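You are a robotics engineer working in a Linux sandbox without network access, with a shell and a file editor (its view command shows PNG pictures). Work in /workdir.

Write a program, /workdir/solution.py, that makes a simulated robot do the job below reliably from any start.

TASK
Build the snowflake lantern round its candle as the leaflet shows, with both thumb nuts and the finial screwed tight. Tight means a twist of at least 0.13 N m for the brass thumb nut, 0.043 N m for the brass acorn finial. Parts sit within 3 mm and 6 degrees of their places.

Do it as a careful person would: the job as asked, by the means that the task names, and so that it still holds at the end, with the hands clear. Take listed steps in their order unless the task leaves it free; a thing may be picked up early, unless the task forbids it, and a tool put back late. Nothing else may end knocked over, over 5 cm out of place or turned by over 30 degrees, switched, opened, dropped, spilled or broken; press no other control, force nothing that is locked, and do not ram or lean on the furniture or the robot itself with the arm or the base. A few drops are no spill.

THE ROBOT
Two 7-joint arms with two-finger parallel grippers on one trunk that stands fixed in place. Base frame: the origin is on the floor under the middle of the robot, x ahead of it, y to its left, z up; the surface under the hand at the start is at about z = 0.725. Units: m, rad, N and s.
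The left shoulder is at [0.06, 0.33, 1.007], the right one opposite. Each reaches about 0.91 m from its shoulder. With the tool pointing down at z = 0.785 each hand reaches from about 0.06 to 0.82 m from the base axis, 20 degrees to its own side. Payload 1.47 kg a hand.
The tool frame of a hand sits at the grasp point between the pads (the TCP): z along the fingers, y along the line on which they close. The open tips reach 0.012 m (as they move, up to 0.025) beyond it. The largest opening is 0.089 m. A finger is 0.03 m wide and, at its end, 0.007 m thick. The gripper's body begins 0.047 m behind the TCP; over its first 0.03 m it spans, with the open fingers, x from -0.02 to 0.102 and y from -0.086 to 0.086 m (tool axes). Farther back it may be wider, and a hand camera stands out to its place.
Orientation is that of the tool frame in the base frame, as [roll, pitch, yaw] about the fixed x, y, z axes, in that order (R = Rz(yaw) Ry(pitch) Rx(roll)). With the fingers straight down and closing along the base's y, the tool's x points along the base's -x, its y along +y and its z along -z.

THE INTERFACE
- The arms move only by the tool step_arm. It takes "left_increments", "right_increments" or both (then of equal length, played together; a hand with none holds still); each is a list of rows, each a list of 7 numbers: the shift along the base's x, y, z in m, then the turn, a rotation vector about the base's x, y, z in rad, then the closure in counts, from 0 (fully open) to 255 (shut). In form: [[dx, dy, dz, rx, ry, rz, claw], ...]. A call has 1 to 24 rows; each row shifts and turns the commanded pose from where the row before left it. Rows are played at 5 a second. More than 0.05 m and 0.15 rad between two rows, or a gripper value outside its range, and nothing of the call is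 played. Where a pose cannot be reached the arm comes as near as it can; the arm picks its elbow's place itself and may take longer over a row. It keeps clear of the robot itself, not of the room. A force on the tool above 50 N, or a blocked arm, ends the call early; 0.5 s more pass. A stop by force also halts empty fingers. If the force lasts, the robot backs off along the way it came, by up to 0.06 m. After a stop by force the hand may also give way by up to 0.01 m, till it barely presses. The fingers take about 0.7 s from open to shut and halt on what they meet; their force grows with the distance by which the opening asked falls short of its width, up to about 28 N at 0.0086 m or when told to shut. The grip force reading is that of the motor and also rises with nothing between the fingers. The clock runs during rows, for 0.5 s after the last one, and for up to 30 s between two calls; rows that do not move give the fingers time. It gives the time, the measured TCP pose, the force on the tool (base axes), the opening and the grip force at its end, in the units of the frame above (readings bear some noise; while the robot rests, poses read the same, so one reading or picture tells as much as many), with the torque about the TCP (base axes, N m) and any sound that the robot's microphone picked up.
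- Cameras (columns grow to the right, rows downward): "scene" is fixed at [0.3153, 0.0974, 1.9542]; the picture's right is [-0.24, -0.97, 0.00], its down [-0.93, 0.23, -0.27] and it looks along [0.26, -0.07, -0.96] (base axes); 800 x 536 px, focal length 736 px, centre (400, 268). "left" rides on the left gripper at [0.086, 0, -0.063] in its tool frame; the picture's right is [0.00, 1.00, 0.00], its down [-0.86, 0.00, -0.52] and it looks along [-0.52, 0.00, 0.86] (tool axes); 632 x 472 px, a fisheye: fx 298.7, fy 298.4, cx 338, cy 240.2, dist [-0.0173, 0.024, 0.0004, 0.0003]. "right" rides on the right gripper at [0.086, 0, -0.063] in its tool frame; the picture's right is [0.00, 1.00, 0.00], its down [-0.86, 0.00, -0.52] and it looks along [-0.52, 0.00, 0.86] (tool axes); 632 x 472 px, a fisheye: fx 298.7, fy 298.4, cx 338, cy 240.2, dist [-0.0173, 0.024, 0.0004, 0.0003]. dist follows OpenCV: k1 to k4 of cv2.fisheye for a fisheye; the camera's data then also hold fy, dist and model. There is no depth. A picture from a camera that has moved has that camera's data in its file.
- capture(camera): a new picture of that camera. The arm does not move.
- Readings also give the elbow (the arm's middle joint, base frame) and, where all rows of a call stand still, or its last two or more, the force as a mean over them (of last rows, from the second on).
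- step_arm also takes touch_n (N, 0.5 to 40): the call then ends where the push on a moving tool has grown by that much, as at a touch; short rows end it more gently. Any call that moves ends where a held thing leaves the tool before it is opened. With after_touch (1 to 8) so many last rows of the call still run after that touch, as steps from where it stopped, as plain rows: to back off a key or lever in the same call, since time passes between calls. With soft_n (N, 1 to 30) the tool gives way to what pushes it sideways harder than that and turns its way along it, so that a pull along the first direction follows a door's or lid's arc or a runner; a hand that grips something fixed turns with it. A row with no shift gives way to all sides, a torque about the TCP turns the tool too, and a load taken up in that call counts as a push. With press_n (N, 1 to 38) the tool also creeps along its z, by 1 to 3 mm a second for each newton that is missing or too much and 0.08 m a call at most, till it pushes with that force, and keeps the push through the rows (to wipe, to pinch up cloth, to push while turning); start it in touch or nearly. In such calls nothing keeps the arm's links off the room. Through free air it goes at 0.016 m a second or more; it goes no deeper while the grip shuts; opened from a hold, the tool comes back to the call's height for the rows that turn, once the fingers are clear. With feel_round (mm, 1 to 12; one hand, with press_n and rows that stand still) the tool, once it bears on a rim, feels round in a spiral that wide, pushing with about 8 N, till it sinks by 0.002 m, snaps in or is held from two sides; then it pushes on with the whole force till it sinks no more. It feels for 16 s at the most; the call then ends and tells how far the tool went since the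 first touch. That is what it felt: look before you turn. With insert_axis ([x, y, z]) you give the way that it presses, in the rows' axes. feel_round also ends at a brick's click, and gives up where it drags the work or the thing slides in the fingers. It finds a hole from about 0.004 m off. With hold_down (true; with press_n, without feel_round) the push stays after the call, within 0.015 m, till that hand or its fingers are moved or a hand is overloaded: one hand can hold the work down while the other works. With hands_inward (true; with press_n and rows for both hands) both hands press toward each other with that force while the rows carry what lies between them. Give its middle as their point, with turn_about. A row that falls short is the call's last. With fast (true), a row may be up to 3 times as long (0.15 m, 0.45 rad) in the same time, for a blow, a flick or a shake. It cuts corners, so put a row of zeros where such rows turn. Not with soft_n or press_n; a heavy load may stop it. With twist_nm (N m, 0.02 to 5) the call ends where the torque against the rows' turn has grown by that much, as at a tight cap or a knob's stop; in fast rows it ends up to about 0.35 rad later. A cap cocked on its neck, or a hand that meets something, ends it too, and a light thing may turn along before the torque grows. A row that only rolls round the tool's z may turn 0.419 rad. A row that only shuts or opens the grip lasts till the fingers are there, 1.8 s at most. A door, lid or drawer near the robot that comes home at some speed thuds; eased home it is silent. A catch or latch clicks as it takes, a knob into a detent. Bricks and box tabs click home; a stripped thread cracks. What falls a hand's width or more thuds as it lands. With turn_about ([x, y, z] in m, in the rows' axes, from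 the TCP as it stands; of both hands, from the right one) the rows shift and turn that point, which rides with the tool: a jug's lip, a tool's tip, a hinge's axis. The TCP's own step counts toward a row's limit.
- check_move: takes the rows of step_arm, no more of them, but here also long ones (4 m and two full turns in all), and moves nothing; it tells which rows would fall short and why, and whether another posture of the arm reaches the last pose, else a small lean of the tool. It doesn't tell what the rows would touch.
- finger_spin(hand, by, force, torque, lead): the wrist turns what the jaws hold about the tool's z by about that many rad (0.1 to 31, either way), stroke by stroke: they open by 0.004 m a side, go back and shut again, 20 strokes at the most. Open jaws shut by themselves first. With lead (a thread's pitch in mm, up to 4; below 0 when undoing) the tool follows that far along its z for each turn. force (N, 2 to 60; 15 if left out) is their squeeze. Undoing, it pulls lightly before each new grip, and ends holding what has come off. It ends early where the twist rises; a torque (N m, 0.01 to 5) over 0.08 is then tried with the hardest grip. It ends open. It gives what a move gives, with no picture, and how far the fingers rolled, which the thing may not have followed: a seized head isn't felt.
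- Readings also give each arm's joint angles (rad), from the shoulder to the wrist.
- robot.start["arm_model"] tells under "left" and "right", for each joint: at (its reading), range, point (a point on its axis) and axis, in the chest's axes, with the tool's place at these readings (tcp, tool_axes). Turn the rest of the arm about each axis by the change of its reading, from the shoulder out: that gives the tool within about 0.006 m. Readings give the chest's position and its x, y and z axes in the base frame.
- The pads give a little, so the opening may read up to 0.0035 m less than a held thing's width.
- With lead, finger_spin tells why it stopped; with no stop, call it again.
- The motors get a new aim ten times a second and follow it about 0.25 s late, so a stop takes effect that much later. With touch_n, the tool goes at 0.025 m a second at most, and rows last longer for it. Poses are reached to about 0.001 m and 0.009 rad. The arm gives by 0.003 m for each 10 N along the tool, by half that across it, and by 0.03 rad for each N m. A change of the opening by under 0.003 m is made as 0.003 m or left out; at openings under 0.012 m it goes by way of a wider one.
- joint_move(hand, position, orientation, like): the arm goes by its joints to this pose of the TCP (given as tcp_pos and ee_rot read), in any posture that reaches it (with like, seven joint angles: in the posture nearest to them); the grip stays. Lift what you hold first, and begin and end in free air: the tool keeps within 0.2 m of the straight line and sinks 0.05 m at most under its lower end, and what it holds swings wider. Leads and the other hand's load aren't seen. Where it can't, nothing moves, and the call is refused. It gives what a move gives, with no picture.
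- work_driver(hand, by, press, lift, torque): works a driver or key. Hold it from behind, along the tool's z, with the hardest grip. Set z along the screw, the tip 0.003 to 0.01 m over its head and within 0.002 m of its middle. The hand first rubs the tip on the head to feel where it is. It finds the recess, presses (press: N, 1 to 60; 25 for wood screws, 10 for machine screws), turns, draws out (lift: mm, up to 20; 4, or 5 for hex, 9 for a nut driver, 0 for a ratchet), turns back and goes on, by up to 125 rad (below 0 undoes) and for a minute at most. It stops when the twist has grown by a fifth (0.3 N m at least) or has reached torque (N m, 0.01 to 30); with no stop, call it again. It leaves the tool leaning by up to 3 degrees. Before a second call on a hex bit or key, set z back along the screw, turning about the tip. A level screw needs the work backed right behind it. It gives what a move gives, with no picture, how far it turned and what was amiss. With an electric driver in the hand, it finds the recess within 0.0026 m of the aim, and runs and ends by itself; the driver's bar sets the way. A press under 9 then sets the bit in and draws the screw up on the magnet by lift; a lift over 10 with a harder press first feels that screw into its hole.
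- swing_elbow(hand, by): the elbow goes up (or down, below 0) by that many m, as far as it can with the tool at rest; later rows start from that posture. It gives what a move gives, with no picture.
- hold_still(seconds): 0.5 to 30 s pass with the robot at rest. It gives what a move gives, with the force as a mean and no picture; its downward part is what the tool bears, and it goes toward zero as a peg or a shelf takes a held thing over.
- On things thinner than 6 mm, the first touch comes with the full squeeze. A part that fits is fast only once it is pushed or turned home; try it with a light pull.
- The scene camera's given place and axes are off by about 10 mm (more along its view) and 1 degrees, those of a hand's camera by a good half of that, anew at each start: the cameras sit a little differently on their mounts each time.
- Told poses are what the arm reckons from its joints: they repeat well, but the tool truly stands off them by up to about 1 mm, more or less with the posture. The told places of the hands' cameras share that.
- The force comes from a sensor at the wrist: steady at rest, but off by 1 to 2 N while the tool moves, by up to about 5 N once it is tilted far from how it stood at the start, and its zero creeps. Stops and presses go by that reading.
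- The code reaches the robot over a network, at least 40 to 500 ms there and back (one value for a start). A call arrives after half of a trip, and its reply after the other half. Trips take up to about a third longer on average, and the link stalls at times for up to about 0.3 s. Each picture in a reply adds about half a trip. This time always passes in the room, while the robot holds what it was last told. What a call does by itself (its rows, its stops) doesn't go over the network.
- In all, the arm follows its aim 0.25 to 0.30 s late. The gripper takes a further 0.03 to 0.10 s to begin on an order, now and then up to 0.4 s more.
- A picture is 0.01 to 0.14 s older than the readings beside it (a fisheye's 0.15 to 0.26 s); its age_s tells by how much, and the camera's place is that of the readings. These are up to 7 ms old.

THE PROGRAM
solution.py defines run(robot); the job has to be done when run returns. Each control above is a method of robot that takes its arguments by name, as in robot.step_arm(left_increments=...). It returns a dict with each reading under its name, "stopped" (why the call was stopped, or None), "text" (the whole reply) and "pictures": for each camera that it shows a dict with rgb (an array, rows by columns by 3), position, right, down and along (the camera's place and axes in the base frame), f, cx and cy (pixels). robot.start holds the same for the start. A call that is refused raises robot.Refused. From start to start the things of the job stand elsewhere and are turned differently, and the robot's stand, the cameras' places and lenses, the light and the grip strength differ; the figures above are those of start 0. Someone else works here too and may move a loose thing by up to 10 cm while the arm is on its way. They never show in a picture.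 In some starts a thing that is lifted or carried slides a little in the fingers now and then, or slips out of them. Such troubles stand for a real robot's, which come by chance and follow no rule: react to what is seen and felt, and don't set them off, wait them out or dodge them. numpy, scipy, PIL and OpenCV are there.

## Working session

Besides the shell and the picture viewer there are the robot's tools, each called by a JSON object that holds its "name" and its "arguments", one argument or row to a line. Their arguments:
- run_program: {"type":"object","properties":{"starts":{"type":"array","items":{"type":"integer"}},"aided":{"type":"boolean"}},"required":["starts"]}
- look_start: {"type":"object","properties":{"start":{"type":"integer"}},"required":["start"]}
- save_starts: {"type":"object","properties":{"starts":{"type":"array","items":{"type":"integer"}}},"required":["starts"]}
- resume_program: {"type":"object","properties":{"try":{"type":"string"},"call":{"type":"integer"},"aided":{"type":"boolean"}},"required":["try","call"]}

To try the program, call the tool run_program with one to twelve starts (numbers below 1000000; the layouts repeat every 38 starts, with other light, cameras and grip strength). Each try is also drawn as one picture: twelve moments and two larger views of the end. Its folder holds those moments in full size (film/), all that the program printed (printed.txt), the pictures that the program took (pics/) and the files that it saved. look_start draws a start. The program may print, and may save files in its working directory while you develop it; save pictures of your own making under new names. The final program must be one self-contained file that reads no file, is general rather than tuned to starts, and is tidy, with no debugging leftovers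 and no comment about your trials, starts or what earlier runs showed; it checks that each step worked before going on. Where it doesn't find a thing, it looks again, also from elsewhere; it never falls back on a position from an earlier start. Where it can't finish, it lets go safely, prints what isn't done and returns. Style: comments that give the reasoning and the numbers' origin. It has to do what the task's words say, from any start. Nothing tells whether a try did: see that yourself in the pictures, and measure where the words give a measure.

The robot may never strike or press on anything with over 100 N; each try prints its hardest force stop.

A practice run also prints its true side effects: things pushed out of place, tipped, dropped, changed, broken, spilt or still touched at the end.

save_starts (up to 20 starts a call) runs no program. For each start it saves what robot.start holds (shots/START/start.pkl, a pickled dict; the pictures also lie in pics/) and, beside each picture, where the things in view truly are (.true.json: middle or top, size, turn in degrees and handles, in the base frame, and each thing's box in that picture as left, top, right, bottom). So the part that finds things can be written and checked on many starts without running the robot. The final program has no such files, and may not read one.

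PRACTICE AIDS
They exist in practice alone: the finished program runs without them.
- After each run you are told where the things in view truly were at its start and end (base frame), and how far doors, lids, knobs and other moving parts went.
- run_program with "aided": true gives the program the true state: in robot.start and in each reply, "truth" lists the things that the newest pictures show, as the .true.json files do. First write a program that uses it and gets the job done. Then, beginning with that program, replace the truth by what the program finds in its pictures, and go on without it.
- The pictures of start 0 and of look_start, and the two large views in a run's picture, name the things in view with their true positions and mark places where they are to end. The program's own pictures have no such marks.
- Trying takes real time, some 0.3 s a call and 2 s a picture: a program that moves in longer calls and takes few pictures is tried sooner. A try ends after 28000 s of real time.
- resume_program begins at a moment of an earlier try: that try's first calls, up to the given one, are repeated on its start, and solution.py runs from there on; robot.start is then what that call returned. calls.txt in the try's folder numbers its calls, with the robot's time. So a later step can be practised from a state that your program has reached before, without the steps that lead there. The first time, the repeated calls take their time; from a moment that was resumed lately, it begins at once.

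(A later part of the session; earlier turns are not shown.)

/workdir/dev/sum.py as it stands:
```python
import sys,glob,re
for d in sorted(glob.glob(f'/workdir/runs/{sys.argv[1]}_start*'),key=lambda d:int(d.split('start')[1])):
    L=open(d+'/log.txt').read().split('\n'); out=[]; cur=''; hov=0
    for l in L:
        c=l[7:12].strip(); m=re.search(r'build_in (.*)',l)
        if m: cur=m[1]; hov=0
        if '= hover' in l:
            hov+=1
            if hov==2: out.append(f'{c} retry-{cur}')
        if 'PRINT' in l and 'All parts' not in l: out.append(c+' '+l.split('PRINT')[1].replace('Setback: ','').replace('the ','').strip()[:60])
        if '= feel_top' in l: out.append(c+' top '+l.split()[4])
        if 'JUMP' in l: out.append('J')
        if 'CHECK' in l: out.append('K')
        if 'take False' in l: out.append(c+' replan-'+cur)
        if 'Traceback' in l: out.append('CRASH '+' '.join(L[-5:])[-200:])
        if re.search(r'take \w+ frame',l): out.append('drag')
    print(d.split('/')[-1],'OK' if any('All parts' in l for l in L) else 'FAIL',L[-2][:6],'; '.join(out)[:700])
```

{"name": "run_program", "arguments": {
  "starts": [145,146,147,148,149,150,151,152,153,154,155,156],
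  "aided": true
}}

```text
start 145: the program ran to its end; ended at 1159 s after 462 calls; force stops 0; side effects: none; picture: runs/046_start145/film.png
truly, at the start (base frame, m): red lantern frame middle [0.516, -0.094, 0.81], turned -160.0 degrees; cream church candle middle [0.454, -0.352, 0.772], turned 123.0 degrees; snowflake pane middle [0.584, 0.121, 0.793], turned -99.0 degrees; snowflake pane middle [0.632, 0.113, 0.793], turned -99.0 degrees; snowflake pane middle [0.675, 0.106, 0.793], turned -99.0 degrees; snowflake pane middle [0.722, 0.098, 0.793], turned -99.0 degrees; red top rim middle [0.731, -0.37, 0.731], turned -123.0 degrees; green lantern roof middle [0.49, 0.316, 0.761], turned 74.0 degrees; brass thumb nut middle [0.589, -0.243, 0.732], turned -100.0 degrees; brass thumb nut middle [0.653, -0.148, 0.732], turned 21.0 degrees; brass acorn finial middle [0.694, 0.298, 0.737], turned 52.0 degrees
truly, at the end (base frame, m): red lantern frame middle [0.516, -0.094, 0.81], turned -161.0 degrees; cream church candle middle [0.516, -0.095, 0.785], turned -155.0 degrees; snowflake pane middle [0.569, -0.076, 0.807], turned -71.0 degrees; snowflake pane middle [0.498, -0.041, 0.807], turned 19.0 degrees; red top rim middle [0.517, -0.094, 0.877], turned 19.0 degrees; green lantern roof middle [0.517, -0.094, 0.911], turned -71.0 degrees; brass thumb nut middle [0.551, -0.023, 0.89], turned -60.0 degrees; brass thumb nut middle [0.481, -0.165, 0.89], turned -14.0 degrees; brass acorn finial middle [0.517, -0.094, 0.955], turned -31.0 degrees

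start 146: the program ran to its end; ended at 1403 s after 540 calls; force stops 0; side effects: none; picture: runs/046_start146/film.png
truly, at the start (base frame, m): red lantern frame middle [0.561, 0.012, 0.81], turned -86.0 degrees; cream church candle middle [0.66, -0.175, 0.772], turned 139.0 degrees; snowflake pane middle [0.467, 0.238, 0.793], turned -95.0 degrees; snowflake pane middle [0.515, 0.233, 0.793], turned -95.0 degrees; snowflake pane middle [0.558, 0.229, 0.793], turned -95.0 degrees; snowflake pane middle [0.606, 0.225, 0.793], turned -95.0 degrees; red top rim middle [0.758, -0.327, 0.731], turned -93.0 degrees; green lantern roof middle [0.625, 0.472, 0.761], turned 88.0 degrees; brass thumb nut middle [0.74, -0.133, 0.732], turned 111.0 degrees; brass thumb nut middle [0.392, -0.236, 0.732], turned 100.0 degrees; brass acorn finial middle [0.554, 0.349, 0.737], turned -3.0 degrees; pane holder middle [0.536, 0.231, 0.739], turned -95.0 degrees; snowflake lantern leaflet middle [0.814, 0.12, 0.858], turned -99.0 degrees
truly, at the end (base frame, m): red lantern frame middle [0.561, 0.011, 0.81], turned -85.0 degrees; cream church candle middle [0.561, 0.011, 0.785], turned -141.0 degrees; snowflake pane middle [0.504, 0.007, 0.807], turned -85.0 degrees; snowflake pane middle [0.557, 0.067, 0.807], turned 5.0 degrees; red top rim middle [0.561, 0.011, 0.877], turned 95.0 degrees; green lantern roof middle [0.561, 0.01, 0.911], turned 4.0 degrees; brass thumb nut middle [0.501, 0.063, 0.89], turned 133.0 degrees; brass thumb nut middle [0.621, -0.04, 0.89], turned 8.0 degrees; brass acorn finial middle [0.561, 0.01, 0.955], turned -167.0 degrees

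start 147: the program ran to its end; ended at 1232 s after 464 calls; force stops 0; side effects: none; picture: runs/046_start147/film.png
truly, at the start (base frame, m): red lantern frame middle [0.521, -0.078, 0.81], turned 96.0 degrees; cream church candle middle [0.687, -0.254, 0.772], turned -16.0 degrees; snowflake pane middle [0.49, 0.116, 0.793], turned -75.0 degrees; snowflake pane middle [0.537, 0.128, 0.793], turned -75.0 degrees; snowflake pane middle [0.579, 0.14, 0.793], turned -75.0 degrees; snowflake pane middle [0.625, 0.152, 0.793], turned -75.0 degrees; red top rim middle [0.655, -0.424, 0.731], turned 12.0 degrees; green lantern roof middle [0.73, 0.415, 0.761], turned -43.0 degrees; brass thumb nut middle [0.65, -0.117, 0.732], turned -146.0 degrees; brass thumb nut middle [0.67, -0.037, 0.732], turned 114.0 degrees; brass acorn finial middle [0.728, 0.269, 0.737], turned 23.0 degrees; pane holder middle [0.558, 0.134, 0.739], turned -75.0 degrees
truly, at the end (base frame, m): red lantern frame middle [0.52, -0.078, 0.81], turned 96.0 degrees; cream church candle middle [0.521, -0.078, 0.785], turned -107.0 degrees; snowflake pane middle [0.576, -0.072, 0.807], turned -84.0 degrees; snowflake pane middle [0.515, -0.023, 0.807], turned 6.0 degrees; snowflake pane middle [0.465, -0.084, 0.807], turned -84.0 degrees; red top rim middle [0.521, -0.077, 0.877], turned -84.0 degrees; green lantern roof middle [0.521, -0.077, 0.911], turned -84.0 degrees; brass thumb nut middle [0.459, -0.028, 0.89], turned 92.0 degrees; brass thumb nut middle [0.582, -0.128, 0.89], turned 14.0 degrees; brass acorn finial middle [0.521, -0.077, 0.955], turned 174.0 degrees

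start 148: the program ran to its end; ended at 1469 s after 573 calls; force stops 0; side effects: none; picture: runs/046_start148/film.png
truly, at the start (base frame, m): red lantern frame middle [0.711, -0.073, 0.81], turned 5.0 degrees; cream church candle middle [0.793, -0.252, 0.772], turned 175.0 degrees; snowflake pane middle [0.557, 0.123, 0.793], turned -89.0 degrees; snowflake pane middle [0.605, 0.123, 0.793], turned -89.0 degrees; snowflake pane middle [0.648, 0.124, 0.793], turned -89.0 degrees; snowflake pane middle [0.696, 0.125, 0.793], turned -89.0 degrees; red top rim middle [0.57, -0.273, 0.731], turned -1.0 degrees; green lantern roof middle [0.673, 0.295, 0.761], turned -171.0 degrees; brass thumb nut middle [0.542, -0.065, 0.732], turned 103.0 degrees; brass thumb nut middle [0.744, -0.193, 0.732], turned 169.0 degrees; brass acorn finial middle [0.766, 0.206, 0.737], turned 151.0 degrees
truly, at the end (base frame, m): red lantern frame middle [0.461, -0.071, 0.81], turned 6.0 degrees; snowflake pane middle [0.456, -0.016, 0.807], turned -175.0 degrees; red top rim middle [0.462, -0.072, 0.877], turned 6.0 degrees; green lantern roof middle [0.461, -0.072, 0.911], turned -175.0 degrees; brass thumb nut middle [0.411, -0.132, 0.89], turned -174.0 degrees; brass thumb nut middle [0.512, -0.01, 0.89], turned -39.0 degrees; brass acorn finial middle [0.461, -0.072, 0.955], turned 55.0 degrees

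start 149: the program ran to its end; ended at 1234 s after 644 calls; force stops 0; side effects: none; picture: runs/046_start149/film.png
truly, at the start (base frame, m): red lantern frame middle [0.512, -0.077, 0.81], turned -142.0 degrees; cream church candle middle [0.713, -0.208, 0.772], turned -30.0 degrees; snowflake pane middle [0.619, 0.169, 0.793], turned -108.0 degrees; snowflake pane middle [0.664, 0.154, 0.793], turned -108.0 degrees; snowflake pane middle [0.706, 0.14, 0.793], turned -108.0 degrees; snowflake pane middle [0.751, 0.125, 0.793], turned -108.0 degrees; red top rim middle [0.699, -0.396, 0.731], turned 164.0 degrees; green lantern roof middle [0.772, 0.384, 0.761], turned -88.0 degrees; brass thumb nut middle [0.677, -0.137, 0.732], turned 5.0 degrees; brass thumb nut middle [0.49, -0.266, 0.732], turned -115.0 degrees; brass acorn finial middle [0.619, 0.324, 0.737], turned 38.0 degrees
truly, at the end (base frame, m): red lantern frame middle [0.512, -0.077, 0.81], turned -142.0 degrees; cream church candle middle [0.513, -0.076, 0.785], turned -92.0 degrees; snowflake pane middle [0.595, 0.178, 0.793], turned -109.0 degrees; snowflake pane middle [0.621, 0.169, 0.804], turned -108.0 degrees; snowflake pane middle [0.557, -0.042, 0.807], turned -52.0 degrees; snowflake pane middle [0.468, -0.111, 0.807], turned 128.0 degrees; red top rim middle [0.699, -0.396, 0.731], turned 164.0 degrees; green lantern roof middle [0.772, 0.384, 0.761], turned -88.0 degrees; brass thumb nut middle [0.677, -0.137, 0.732], turned 5.0 degrees; brass thumb nut middle [0.49, -0.266, 0.732], turned -115.0 degrees; brass acorn finial middle [0.619, 0.324, 0.737], turned 38.0 degrees

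start 150: the program ran to its end; ended at 1153 s after 460 calls; force stops 0; side effects: none; picture: runs/046_start150/film.png
truly, at the start (base frame, m): red lantern frame middle [0.521, -0.239, 0.81], turned 94.0 degrees; cream church candle middle [0.756, -0.279, 0.772], turned 174.0 degrees; snowflake pane middle [0.565, 0.041, 0.793], turned -80.0 degrees; snowflake pane middle [0.613, 0.049, 0.793], turned -80.0 degrees; snowflake pane middle [0.656, 0.057, 0.793], turned -80.0 degrees; snowflake pane middle [0.703, 0.066, 0.793], turned -80.0 degrees; red top rim middle [0.725, -0.517, 0.731], turned -111.0 degrees; green lantern roof middle [0.525, 0.214, 0.761], turned 94.0 degrees; brass thumb nut middle [0.671, -0.277, 0.732], turned 34.0 degrees; brass thumb nut middle [0.674, -0.184, 0.732], turned -72.0 degrees; brass acorn finial middle [0.7, -0.088, 0.737], turned 91.0 degrees
truly, at the end (base frame, m): red lantern frame middle [0.521, -0.239, 0.81], turned 94.0 degrees; cream church candle middle [0.521, -0.24, 0.785], turned -30.0 degrees; snowflake pane middle [0.465, -0.243, 0.807], turned 94.0 degrees; snowflake pane middle [0.524, -0.295, 0.807], turned -176.0 degrees; snowflake pane middle [0.576, -0.235, 0.807], turned 94.0 degrees; snowflake pane middle [0.518, -0.183, 0.807], turned 4.0 degrees; red top rim middle [0.521, -0.239, 0.877], turned 94.0 degrees; green lantern roof middle [0.521, -0.238, 0.911], turned 4.0 degrees; brass thumb nut middle [0.461, -0.187, 0.89], turned 12.0 degrees; brass thumb nut middle [0.58, -0.291, 0.89], turned 173.0 degrees; brass acorn finial middle [0.521, -0.238, 0.955], turned 111.0 degrees

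start 151: the program ran to its end; ended at 1323 s after 452 calls; force stops 0; side effects: none; picture: runs/046_start151/film.png
truly, at the start (base frame, m): red lantern frame middle [0.538, 0.043, 0.81], turned -86.0 degrees; cream church candle middle [0.571, -0.149, 0.772], turned -145.0 degrees; snowflake pane middle [0.587, 0.241, 0.793], turned -89.0 degrees; snowflake pane middle [0.635, 0.242, 0.793], turned -89.0 degrees; snowflake pane middle [0.679, 0.243, 0.793], turned -89.0 degrees; snowflake pane middle [0.727, 0.244, 0.793], turned -89.0 degrees; red top rim middle [0.761, -0.336, 0.731], turned -39.0 degrees; green lantern roof middle [0.593, 0.397, 0.761], turned 109.0 degrees; brass thumb nut middle [0.686, 0.067, 0.732], turned 66.0 degrees; brass thumb nut middle [0.733, 0.09, 0.732], turned -157.0 degrees; brass acorn finial middle [0.366, 0.318, 0.737], turned 142.0 degrees
truly, at the end (base frame, m): red lantern frame middle [0.539, 0.043, 0.81], turned -87.0 degrees; cream church candle middle [0.54, 0.043, 0.785], turned 79.0 degrees; snowflake pane middle [0.483, 0.041, 0.807], turned 93.0 degrees; snowflake pane middle [0.537, 0.099, 0.807], turned -177.0 degrees; snowflake pane middle [0.542, -0.013, 0.807], turned -178.0 degrees; snowflake pane middle [0.595, 0.046, 0.807], turned -88.0 degrees; red top rim middle [0.538, 0.043, 0.877], turned -88.0 degrees; green lantern roof middle [0.538, 0.043, 0.911], turned -87.0 degrees; brass thumb nut middle [0.48, 0.097, 0.89], turned -4.0 degrees; brass thumb nut middle [0.597, -0.01, 0.89], turned -126.0 degrees; brass acorn finial middle [0.538, 0.043, 0.955], turned 19.0 degrees

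start 152: the program ran to its end; ended at 1198 s after 419 calls; force stops 0; side effects: none; picture: runs/046_start152/film.png
truly, at the start (base frame, m): red lantern frame middle [0.635, 0.005, 0.81], turned -100.0 degrees; cream church candle middle [0.729, -0.145, 0.772], turned -40.0 degrees; snowflake pane middle [0.609, 0.182, 0.793], turned -76.0 degrees; snowflake pane middle [0.655, 0.194, 0.793], turned -76.0 degrees; snowflake pane middle [0.698, 0.204, 0.793], turned -76.0 degrees; snowflake pane middle [0.744, 0.216, 0.793], turned -76.0 degrees; red top rim middle [0.773, -0.357, 0.731], turned -57.0 degrees; green lantern roof middle [0.737, 0.366, 0.761], turned -105.0 degrees; brass thumb nut middle [0.649, -0.198, 0.732], turned 110.0 degrees; brass thumb nut middle [0.606, -0.325, 0.732], turned -79.0 degrees; brass acorn finial middle [0.427, 0.007, 0.737], turned 121.0 degrees; pane holder middle [0.676, 0.199, 0.739], turned -76.0 degrees
truly, at the end (base frame, m): red lantern frame middle [0.634, 0.005, 0.81], turned -101.0 degrees; snowflake pane middle [0.579, 0.016, 0.807], turned 79.0 degrees; red top rim middle [0.635, 0.005, 0.877], turned -101.0 degrees; green lantern roof middle [0.635, 0.005, 0.911], turned 80.0 degrees; brass thumb nut middle [0.589, 0.07, 0.89], turned 112.0 degrees; brass thumb nut middle [0.679, -0.06, 0.89], turned -34.0 degrees; brass acorn finial middle [0.635, 0.005, 0.955], turned 127.0 degrees

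start 153: the program ran to its end; ended at 1416 s after 666 calls; force stops 0; side effects: none; picture: runs/046_start153/film.png
truly, at the start (base frame, m): red lantern frame middle [0.569, -0.036, 0.81], turned -88.0 degrees; cream church candle middle [0.674, -0.177, 0.772], turned -38.0 degrees; snowflake pane middle [0.432, 0.197, 0.793], turned -119.0 degrees; snowflake pane middle [0.474, 0.174, 0.793], turned -119.0 degrees; snowflake pane middle [0.512, 0.154, 0.793], turned -119.0 degrees; snowflake pane middle [0.554, 0.131, 0.793], turned -119.0 degrees; red top rim middle [0.577, -0.384, 0.731], turned -47.0 degrees; green lantern roof middle [0.603, 0.356, 0.761], turned 100.0 degrees; brass thumb nut middle [0.684, -0.019, 0.732], turned -160.0 degrees; brass thumb nut middle [0.528, -0.215, 0.732], turned 164.0 degrees; brass acorn finial middle [0.742, 0.265, 0.737], turned -176.0 degrees; pane holder middle [0.493, 0.164, 0.739], turned -119.0 degrees
truly, at the end (base frame, m): red lantern frame middle [0.482, -0.063, 0.81], turned -89.0 degrees; snowflake pane middle [0.426, -0.064, 0.807], turned -89.0 degrees; snowflake pane middle [0.481, -0.007, 0.807], turned -178.0 degrees; red top rim middle [0.483, -0.063, 0.877], turned -89.0 degrees; green lantern roof middle [0.483, -0.063, 0.911], turned -89.0 degrees; brass thumb nut middle [0.539, -0.117, 0.89], turned 121.0 degrees; brass thumb nut middle [0.425, -0.008, 0.89], turned 132.0 degrees; brass acorn finial middle [0.483, -0.063, 0.955], turned -101.0 degrees

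start 154: the program ran to its end; ended at 1174 s after 437 calls; force stops 0; side effects: none; picture: runs/046_start154/film.png
truly, at the start (base frame, m): red lantern frame middle [0.564, -0.179, 0.81], turned -64.0 degrees; cream church candle middle [0.658, -0.342, 0.772], turned -5.0 degrees; snowflake pane middle [0.6, 0.035, 0.793], turned -90.0 degrees; snowflake pane middle [0.648, 0.035, 0.793], turned -90.0 degrees; snowflake pane middle [0.692, 0.035, 0.793], turned -90.0 degrees; snowflake pane middle [0.74, 0.035, 0.793], turned -90.0 degrees; red top rim middle [0.762, -0.531, 0.731], turned -13.0 degrees; green lantern roof middle [0.695, 0.22, 0.761], turned -85.0 degrees; brass thumb nut middle [0.562, -0.416, 0.732], turned -123.0 degrees; brass thumb nut middle [0.725, -0.275, 0.732], turned 44.0 degrees; brass acorn finial middle [0.497, -0.037, 0.737], turned 156.0 degrees
truly, at the end (base frame, m): red lantern frame middle [0.564, -0.179, 0.81], turned -64.0 degrees; snowflake pane middle [0.54, -0.129, 0.807], turned 26.0 degrees; red top rim middle [0.565, -0.18, 0.877], turned 116.0 degrees; green lantern roof middle [0.565, -0.18, 0.911], turned 25.0 degrees; brass thumb nut middle [0.489, -0.153, 0.89], turned -120.0 degrees; brass thumb nut middle [0.639, -0.205, 0.89], turned -134.0 degrees; brass acorn finial middle [0.565, -0.18, 0.955], turned -33.0 degrees

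start 155: the program ran to its end; ended at 1230 s after 456 calls; force stops 0; side effects: none; picture: runs/046_start155/film.png
truly, at the start (base frame, m): red lantern frame middle [0.523, 0.13, 0.81], turned -102.0 degrees; cream church candle middle [0.58, -0.011, 0.772], turned -1.0 degrees; snowflake pane middle [0.593, 0.332, 0.793], turned -90.0 degrees; snowflake pane middle [0.641, 0.332, 0.793], turned -90.0 degrees; snowflake pane middle [0.685, 0.332, 0.793], turned -90.0 degrees; snowflake pane middle [0.733, 0.332, 0.793], turned -90.0 degrees; red top rim middle [0.747, -0.23, 0.731], turned 45.0 degrees; green lantern roof middle [0.423, 0.494, 0.761], turned 77.0 degrees; brass thumb nut middle [0.476, -0.015, 0.732], turned 119.0 degrees; brass thumb nut middle [0.381, -0.1, 0.732], turned -92.0 degrees; brass acorn finial middle [0.706, 0.15, 0.737], turned -180.0 degrees
truly, at the end (base frame, m): red lantern frame middle [0.522, 0.13, 0.81], turned -102.0 degrees; snowflake pane middle [0.468, 0.141, 0.807], turned 78.0 degrees; red top rim middle [0.522, 0.131, 0.877], turned 78.0 degrees; green lantern roof middle [0.522, 0.131, 0.911], turned 79.0 degrees; brass thumb nut middle [0.566, 0.064, 0.89], turned 96.0 degrees; brass thumb nut middle [0.479, 0.196, 0.89], turned -100.0 degrees; brass acorn finial middle [0.522, 0.131, 0.955], turned -130.0 degrees

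start 156: the program ran to its end; ended at 1307 s after 511 calls; force stops 0; side effects: none; picture: runs/046_start156/film.png
truly, at the start (base frame, m): red lantern frame middle [0.625, 0.112, 0.81], turned -100.0 degrees; cream church candle middle [0.685, -0.02, 0.772], turned -178.0 degrees; snowflake pane middle [0.618, 0.333, 0.793], turned -105.0 degrees; snowflake pane middle [0.664, 0.321, 0.793], turned -105.0 degrees; snowflake pane middle [0.707, 0.31, 0.793], turned -105.0 degrees; snowflake pane middle [0.753, 0.297, 0.793], turned -105.0 degrees; red top rim middle [0.59, -0.25, 0.731], turned 12.0 degrees; green lantern roof middle [0.614, 0.486, 0.761], turned 86.0 degrees; brass thumb nut middle [0.478, -0.087, 0.732], turned -62.0 degrees; brass thumb nut middle [0.738, -0.184, 0.732], turned -65.0 degrees; brass acorn finial middle [0.488, 0.161, 0.737], turned -58.0 degrees
truly, at the end (base frame, m): red lantern frame middle [0.625, 0.113, 0.81], turned -101.0 degrees; snowflake pane middle [0.57, 0.124, 0.807], turned 80.0 degrees; red top rim middle [0.625, 0.113, 0.877], turned -100.0 degrees; green lantern roof middle [0.626, 0.114, 0.911], turned -101.0 degrees; brass thumb nut middle [0.58, 0.178, 0.89], turned 103.0 degrees; brass thumb nut middle [0.67, 0.048, 0.89], turned -96.0 degrees; brass acorn finial middle [0.626, 0.114, 0.955], turned -179.0 degrees
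```

```bash
cd /workdir; python dev/sum.py 046
```

```text
046_start145 OK 1159.1 c122 retry-pane; c156 retry-pane; c274 replan-other nut; c277 replan-other nut
046_start146 OK 1402.6 c128 retry-pane; c195 retry-pane; c254 rim slipped out of fingers
046_start147 OK 1231.7 c98 retry-candle; c137 retry-pane; c251 replan-rim
046_start148 OK 1468.9 drag; c124 replan-candle; c218 retry-pane; c272 top -0.0016; c425 roof slipped out of fingers
046_start149 FAIL 1233.9 J; c126 top -0.0008; c173 pane slipped out of fingers; c184 fingers did not close on pane as they should; c231 fingers did not close on pane as they should; c275 fingers did not close on pane as they should; c325 fingers did not close on pane as they should; c372 fingers did not close on pane as they should; c417 fingers did not close on pane as they should; c467 fingers did not close on pane as they should; c508 fingers did not close on pane as they should; c550 no way to bring pane to its place; c594 fingers did not close on pane as they should; c639 fingers did not close on pane as they should; c644 Not built in: pane, pane, rim, nut, other nut, roof, finial
046_start150 OK 1153.4 c196 retry-pane; c234 retry-pane
046_start151 OK 1322.6 c125 retry-pane; c136 top -0.0013; c200 retry-pane
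046_start152 OK 1197.8 c120 retry-pane; c154 retry-pane
046_start153 OK 1416.3 drag; c102 candle slipped out of fingers; c163 retry-candle; c283 candle does not go into its seat; c380 retry-pane; c439 retry-pane
046_start154 OK 1174.0 
046_start155 OK 1230.2 c161 retry-pane
046_start156 OK 1307.0 c156 retry-pane; c193 retry-pane; c349 replan-nut; c352 replan-nut
```

```bash
cd /workdir && ls && ls runs | tail -20 && cat runs/046_start149/log.txt | head -150
```

```text
dev
pics
runs
shots
solution.py
src
start0
view
044_start138
044_start139
044_start140
044_start141
044_start142
044_start143
044_start144
045_start143
046_start145
046_start146
046_start147
046_start148
046_start149
046_start150
046_start151
046_start152
046_start153
046_start154
046_start155
046_start156
   0.0 c0    draw_back
   0.0 c0    survey
   0.0 c0     park left
   5.8 c3     JUMP [0.04324695241964434, 0.16574472708029434, 0.0, 1.7367929246427494, -0.0006826945506749701, 1.237156434707974, -2.95] -> [0.045, 0.166, 0.0, 1.737, -0.002, 1.239, -2.948] None [0.585, -0.3072, 1.0022] [0.5854011721720842, -0.3072053448869809, 1.002499265924444]
  14.5 c7     look 0 right <0.4997 -0.4195 1.0818 y-90.3 t0.3>
  19.4 c11    look 1 right <0.5398 -0.0998 1.0803 y-89.9 t0.2>
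  27.0 c15    look 2 right <0.5401 -0.0192 1.0805 y89.8 t0.2>
  27.0 c15    park right
  34.2 c20    look 3 left <0.5008 0.4199 1.0804 y89.7 t0.4>
  39.0 c24    look 4 left <0.5402 0.1004 1.0806 y89.9 t0.2>
  46.7 c28    look 5 left <0.5397 0.0200 1.0800 y-89.8 t0.5>
  46.7 c28    = enter True frame <0.5125 -0.0777 0.7250 y37.5 t0.0> ttilt 0 err [0.5, -0.7, -12.0] yaw -0.5 
  46.7 c28    = enter True leaflet <0.9240 -0.0380 0.7250 y2.0 t0.0>notruth cpu 3
  46.7 c28    = enter True rim <0.6998 -0.3975 0.7250 y-16.0 t0.0> ttilt 0 err [0.8, -1.5, 0.0] yaw -0.0 
  46.7 c28    = enter True holder <0.6856 0.1483 0.7250 y71.6 t0.0> ttilt 0 err [0.6, 1.3, 0.0] yaw -0.4 
  46.7 c28    = enter True roof <0.7708 0.3863 0.7250 y1.7 t0.0> ttilt 0 err [-1.2, 2.3, -5.3] yaw -0.3 
  46.7 c28    = enter True candle <0.7140 -0.2095 0.7250 y0.0 t0.0> ttilt 0 err [1.0, -1.5, -0.5] yaw 30.0 
  46.7 c28    = enter True finial <0.6359 0.3319 0.7348 y-150.0 t85.3> ttilt 85 err [0.4, -1.6, -0.6] yaw -8.0 cpu 4
  46.7 c28    = enter True nut <0.6770 -0.1382 0.7250 y0.0 t0.0> ttilt 0 err [0.0, -1.2, 0.1] yaw -5.0 cpu 3
  46.7 c28    = enter True other nut <0.4904 -0.2677 0.7250 y0.0 t0.0> ttilt 0 err [0.4, -1.7, 0.1] yaw 25.0 
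  46.7 c28   drag_frame
  46.7 c28   learn_cameras
  46.7 c28    park right
  70.5 c30    swing_elbow {'hand': 'left', 'by': 0.04466211064724357}
  77.6 c34    look 6 left <0.5209 -0.1074 0.9899 y103.3 t0.4>
  83.3 c38    look 7 left <0.4834 -0.0836 0.9902 y12.0 t0.2>
  89.0 c42    look 8 left <0.5099 -0.0474 0.9900 y-85.5 t0.3>
  94.5 c46    look 9 left <0.5424 -0.0755 0.9904 y-177.4 t0.1>
  94.5 c46    park left
  96.6 c47     swing_elbow {'hand': 'left', 'by': 0.02309510471677312}
 112.4 c54    look 10 right <0.5426 -0.0781 0.9891 y175.0 t0.1>
 118.2 c58    look 11 right <0.5104 -0.1060 0.9897 y83.2 t0.2>
 123.9 c62    look 12 right <0.4826 -0.0699 0.9905 y-14.0 t0.2>
 129.4 c66    look 13 right <0.5213 -0.0466 0.9898 y-106.2 t0.1>
 129.4 c66   build_in candle
 129.4 c66    take right candle <0.7140 -0.2095 0.8124 y100.4 t0.0>
 129.4 c66     park left
 139.6 c71      look 14 right <0.7132 -0.2110 0.8879 y100.2 t0.2>
 139.6 c71     = see 0.0020 candle <0.7125 -0.2081 0.7250 y0.0 t0.0> ttilt 0 err [-0.5, -0.1, -0.5] yaw 30.0 
 141.5 c73      look 15 right <0.7128 -0.2083 0.8582 y100.7 t0.2>
 141.5 c73     = see 0.0004 candle <0.7128 -0.2084 0.7250 y0.0 t0.0> ttilt 0 err [-0.2, -0.4, -0.5] yaw 30.0 
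 155.7 c82    = take True op 0.0496 
 155.7 c82    bring right
 155.7 c82     park left
 159.5 c85     look 16 right <0.5120 -0.0774 0.9966 y37.7 t0.2>
 159.5 c85     = see_in_hand None grasp [0.3, 0.0, 87.6] tilt 0.3  ttilt 0 err [-0.8, -0.5, -0.5] yaw 29.6 
 159.5 c85     = see 0.0001 frame <0.5122 -0.0769 0.7250 y37.7 t0.0> ttilt 0 err [0.2, 0.1, -12.0] yaw -0.3 
 159.5 c85    = bring <0.0000 0.0000 0.0130 y0.0 t0.0>  
 159.5 c85    set_in right <0.5122 -0.0769 0.7380 y37.7 t0.0> 0.0070 0.0015
 172.7 c91     = hover True <0.5120 -0.0765 0.8376 y37.8 t0.2> 
 175.7 c92     = lower False (0.0090)<0.5117 -0.0766 0.8285 y37.8 t0.2>[ 0.4 -0.3 -1.4] foot 0.7409 
 177.8 c93      STOP in row 6 (right hand): the force on the tool changed by as muc [0.5118, -0.0767, 0.8256] [0.2, -0.5, 0.3] [0.04, 0.06, 0.0] {}
 177.8 c93     = lower True (0.0090)<0.5118 -0.0767 0.8256 y37.8 t0.2>[ 0.2 -0.5  0.3] foot 0.7380 
 181.1 c95   build_in pane
 181.1 c95    take left pane <0.7482 0.1275 0.8520 y71.6 t3.2>
 181.1 c95     park right
 191.9 c101     look 17 left <0.7359 0.1305 0.9206 y71.5 t3.0>
 191.9 c101    = see 0.0024 holder <0.6844 0.1466 0.7250 y71.7 t0.0> ttilt 0 err [-0.6, -0.4, 0.0] yaw -0.3 
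 193.6 c103     look 18 left <0.7451 0.1265 0.8895 y72.1 t3.3>
 193.6 c103    = see 0.0003 holder <0.6843 0.1465 0.7250 y71.8 t0.0> ttilt 0 err [-0.7, -0.5, 0.0] yaw -0.2 
 204.4 c110   = take True op 0.0029 
 204.4 c110   bring left
 204.4 c110    park right
 211.5 c114    look 19 left <0.4666 -0.1092 1.0296 y-52.0 t0.1>
 211.5 c114    = see_in_hand None grasp [0.5, 0.0, 121.0] tilt 0.1  ttilt 0 err [-0.9, 1.2, 6.6] yaw -0.0 
 211.5 c114    = see 0.0013 frame <0.5122 -0.0758 0.7250 y37.7 t0.0> ttilt 0 err [0.2, 1.2, -12.0] yaw -0.3 
 211.5 c114   = bring <-0.0560 0.0000 0.0200 y90.0 t0.0>  
 211.5 c114   set_in left <0.4679 -0.1100 0.7450 y127.7 t0.0> 0.1500 0.0010
 214.5 c116    = hover True <0.4673 -0.1092 1.0214 y-52.5 t0.2> 
 223.2 c118    = lower False (0.0340)<0.4676 -0.1091 0.9864 y-52.5 t0.2>[-0.5  0.  -1.1] foot 0.8654 
 231.1 c120     STOP in row 7 (left hand): the force on the tool changed by as much [0.4675, -0.1094, 0.8729] [-0.6, 0.8, 0.5] [-0.05, -0.09, 0.03] {}
 231.1 c120    = lower True (0.1164,0.0040,8)<0.4675 -0.1094 0.8729 y-52.5 t0.3>[-0.6  0.8  0.5] foot 0.7519 
 231.1 c120    feel_top left pane <0.4679 -0.1100 0.7450 y127.7 t0.0>
 231.1 c120     let_go left [0.     0.     0.0411]
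 241.7 c125      STOP in row 23 (left hand): the force on the tool changed by as muc [0.4673, -0.1097, 0.8932] [-0.5, 0.2, 0.7] [0.0, -0.04, 0.01] {}
 241.7 c125     = lower True (0.0234)<0.4673 -0.1097 0.8932 y-52.5 t0.3>[-0.5  0.2  0.7] 
 243.0 c126    = feel_top -0.0008  
 244.5 c127  build_in pane
 244.5 c127   take left pane <0.7071 0.1391 0.8521 y-108.2 t0.0>
 244.5 c127    park right
 247.6 c129    swing_elbow {'hand': 'left', 'by': 0.035664583376218584}
 251.0 c132     look 20 left <0.7071 0.1393 0.9202 y-108.4 t0.3>
 251.0 c132    = see 0.0018 holder <0.6850 0.1480 0.7250 y71.7 t0.0> ttilt 0 err [-0.0, 1.0, 0.0] yaw -0.3 
 252.9 c134     look 21 left <0.7080 0.1399 0.8904 y-108.3 t0.3>
 252.9 c134    = see 0.0004 holder <0.6848 0.1476 0.7250 y71.7 t0.0> ttilt 0 err [-0.2, 0.6, 0.0] yaw -0.3 
 266.1 c143   = take True op 0.0029 
 266.1 c143   bring left
 266.1 c143    park right
 270.2 c146    look 22 left <0.5559 -0.0415 1.0295 y-52.3 t0.2>
 270.2 c146    = see_in_hand None grasp [-0.9, 0.0, 120.6] tilt 0.3  ttilt 0 err [-0.2, 0.7, -0.1] yaw -0.3 
 270.2 c146    = see 0.0006 frame <0.5125 -0.0755 0.7250 y37.8 t0.0> ttilt 0 err [0.5, 1.5, -12.0] yaw -0.2 
 270.2 c146   = bring <0.0560 -0.0000 0.0200 y-90.0 t0.0>  
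 270.2 c146   set_in left <0.5568 -0.0412 0.7450 y-52.2 t0.0> 0.1500 0.0010
 273.2 c148    = hover True <0.5571 -0.0413 1.0206 y-52.3 t0.2> 
 281.9 c150    = lower False (0.0340)<0.5574 -0.0414 0.9857 y-52.3 t0.3>[-0.3 -0.5 -0.5] foot 0.8651 
 289.6 c152    = lower False (0.1161,0.0040,8)<0.5573 -0.0416 0.8686 y-52.3 t0.3>[-0.5 -0.5 -0.6] foot 0.7480 
 291.6 c153     STOP in row 6 (left hand): the force on the tool changed by as much [0.557, -0.0415, 0.8655] [-0.3, -0.2, 0.3] [-0.04, -0.08, 0.03] {}
 291.6 c153    = lower True (0.0090)<0.5570 -0.0415 0.8655 y-52.3 t0.4>[-0.3 -0.2  0.3] foot 0.7449 
 294.5 c155  build_in pane
 294.5 c155   take left pane <0.6620 0.1551 0.8521 y-108.3 t0.0>
 294.5 c155    park right
 299.1 c159     look 23 left <0.6621 0.1554 0.9201 y-108.5 t0.3>
 299.1 c159    = see 0.0009 holder <0.6852 0.1483 0.7250 y71.7 t0.0> ttilt 0 err [0.2, 1.3, 0.0] yaw -0.3 
 300.9 c161     look 24 left <0.6629 0.1552 0.8902 y-108.4 t0.2>
 300.9 c161    = see 0.0010 holder <0.6846 0.1477 0.7250 y71.7 t0.0> ttilt 0 err [-0.4, 0.7, 0.0] yaw -0.3 
 314.2 c170   = take True op 0.0029 
 314.2 c170   bring left
 314.2 c170    park right
 315.4 c171    swing_elbow {'hand': 'left', 'by': 0.02}
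 317.2 c173    STOP in row 4 (left hand): the held thing left the tool; the comman [0.6614, 0.1549, 1.0102] [-0.6, 0.1, -0.6] [0.0, -0.08, 0.01] {}
 317.2 c173  PRINT Setback: the pane slipped out of the fingers
 317.2 c173  draw_back
 318.7 c174  build_in pane
 318.7 c174   take left pane <0.6619 0.1552 0.8521 y-108.3 t0.0>
 318.7 c174    park right
 321.9 c178     look 25 left <0.6611 0.1555 0.9198 y-108.0 t0.4>
 321.9 c178    = see 0.0004 holder <0.6845 0.1478 0.7250 y71.8 t0.0> ttilt 0 err [-0.5, 0.8, 0.0] yaw -0.2 
 323.7 c180     look 26 left <0.6616 0.1554 0.8903 y-108.5 t0.2>
 323.7 c180    = see 0.0002 holder <0.6846 0.1478 0.7250 y71.8 t0.0> ttilt 0 err [-0.4, 0.8, 0.0] yaw -0.2 
 330.4 c184  PRINT Setback: the fingers did not close on the pane as they should
 330.4 c184  draw_back
 334.5 c187  survey
 334.5 c187   park right
 344.7 c192   look 27 left <0.3985 0.5396 1.0792 y130.7 t0.2>
 349.6 c196   look 28 left <0.4395 0.2191 1.0804 y130.1 t0.2>
 357.3 c200   look 29 left <0.4395 0.1397 1.0799 y-50.1 t0.5>
 357.3 c200   park left
 370.9 c206   look 30 right <0.4008 -0.5405 1.0811 y-130.3 t0.1>
 375.9 c210   look 31 right <0.4405 -0.2204 1.0801 y-130.2 t0.1>
 379.2 c212   swing_elbow {'hand': 'right', 'by': 0.02}
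 385.0 c215   look 32 right <0.4407 -0.1402 1.0795 y49.8 t0.3>
 385.0 c215   = enter True frame <0.5121 -0.0768 0.7250 y37.9 t0.0> ttilt 0 err [0.1, 0.2, -12.0] yaw -0.1 
 385.0 c215   = enter False leaflet <0.9240 -0.0380 0.7250 y2.0 t0.0>notruth 
 385.0 c215   = enter True rim <0.6993 -0.3953 0.7250 y-16.0 t0.0> ttilt 0 err [0.3, 0.7, 0.0] yaw 0.0 
 385.0 c215   = enter True holder <0.6830 0.1481 0.7250 y71.7 t0.0>notruth 
 385.0 c215   = enter True roof <0.7703 0.3841 0.7250 y2.1 t0.0> ttilt 0 err [-1.7, 0.1, -5.3] yaw 0.1 
 385.0 c215   = enter True finial <0.6334 0.3369 0.7348 y-142.8 t85.3> ttilt 85 err [-0.8, 1.3, -0.6] yaw -0.8 cpu 4
 385.0 c215   = enter True nut <0.4899 -0.2655 0.7250 y0.0 t0.0> ttilt 0 err [-0.1, 0.5, 0.1] yaw 25.0 cpu 4
 385.0 c215   = enter True other nut <0.6763 -0.1371 0.7250 y0.0 t0.0> ttilt 0 err [-0.7, -0.1, 0.1] yaw -5.0 cpu 3
 385.0 c215  build_in pane
 385.0 c215   take left pane <0.6602 0.1556 0.8521 y71.7 t0.0>
 385.0 c215    park right
 407.9 c221     look 33 left <0.6592 0.1560 0.9193 y71.5 t0.3>
 407.9 c221    = see 0.0022 holder <0.6840 0.1467 0.7250 y71.9 t0.0> ttilt 0 err [-1.0, -0.3, 0.0] yaw -0.1 
 409.7 c223     look 34 left <0.6608 0.1544 0.8907 y72.1 t0.2>
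 409.7 c223    = see 0.0005 holder <0.6843 0.1467 0.7250 y72.1 t0.0> ttilt 0 err [-0.7, -0.3, 0.0] yaw 0.1 
 420.8 c231  PRINT Setback: the fingers did not close on the pane as they should
 420.8 c231  draw_back
 424.8 c234  survey
 424.8 c234   park right
```

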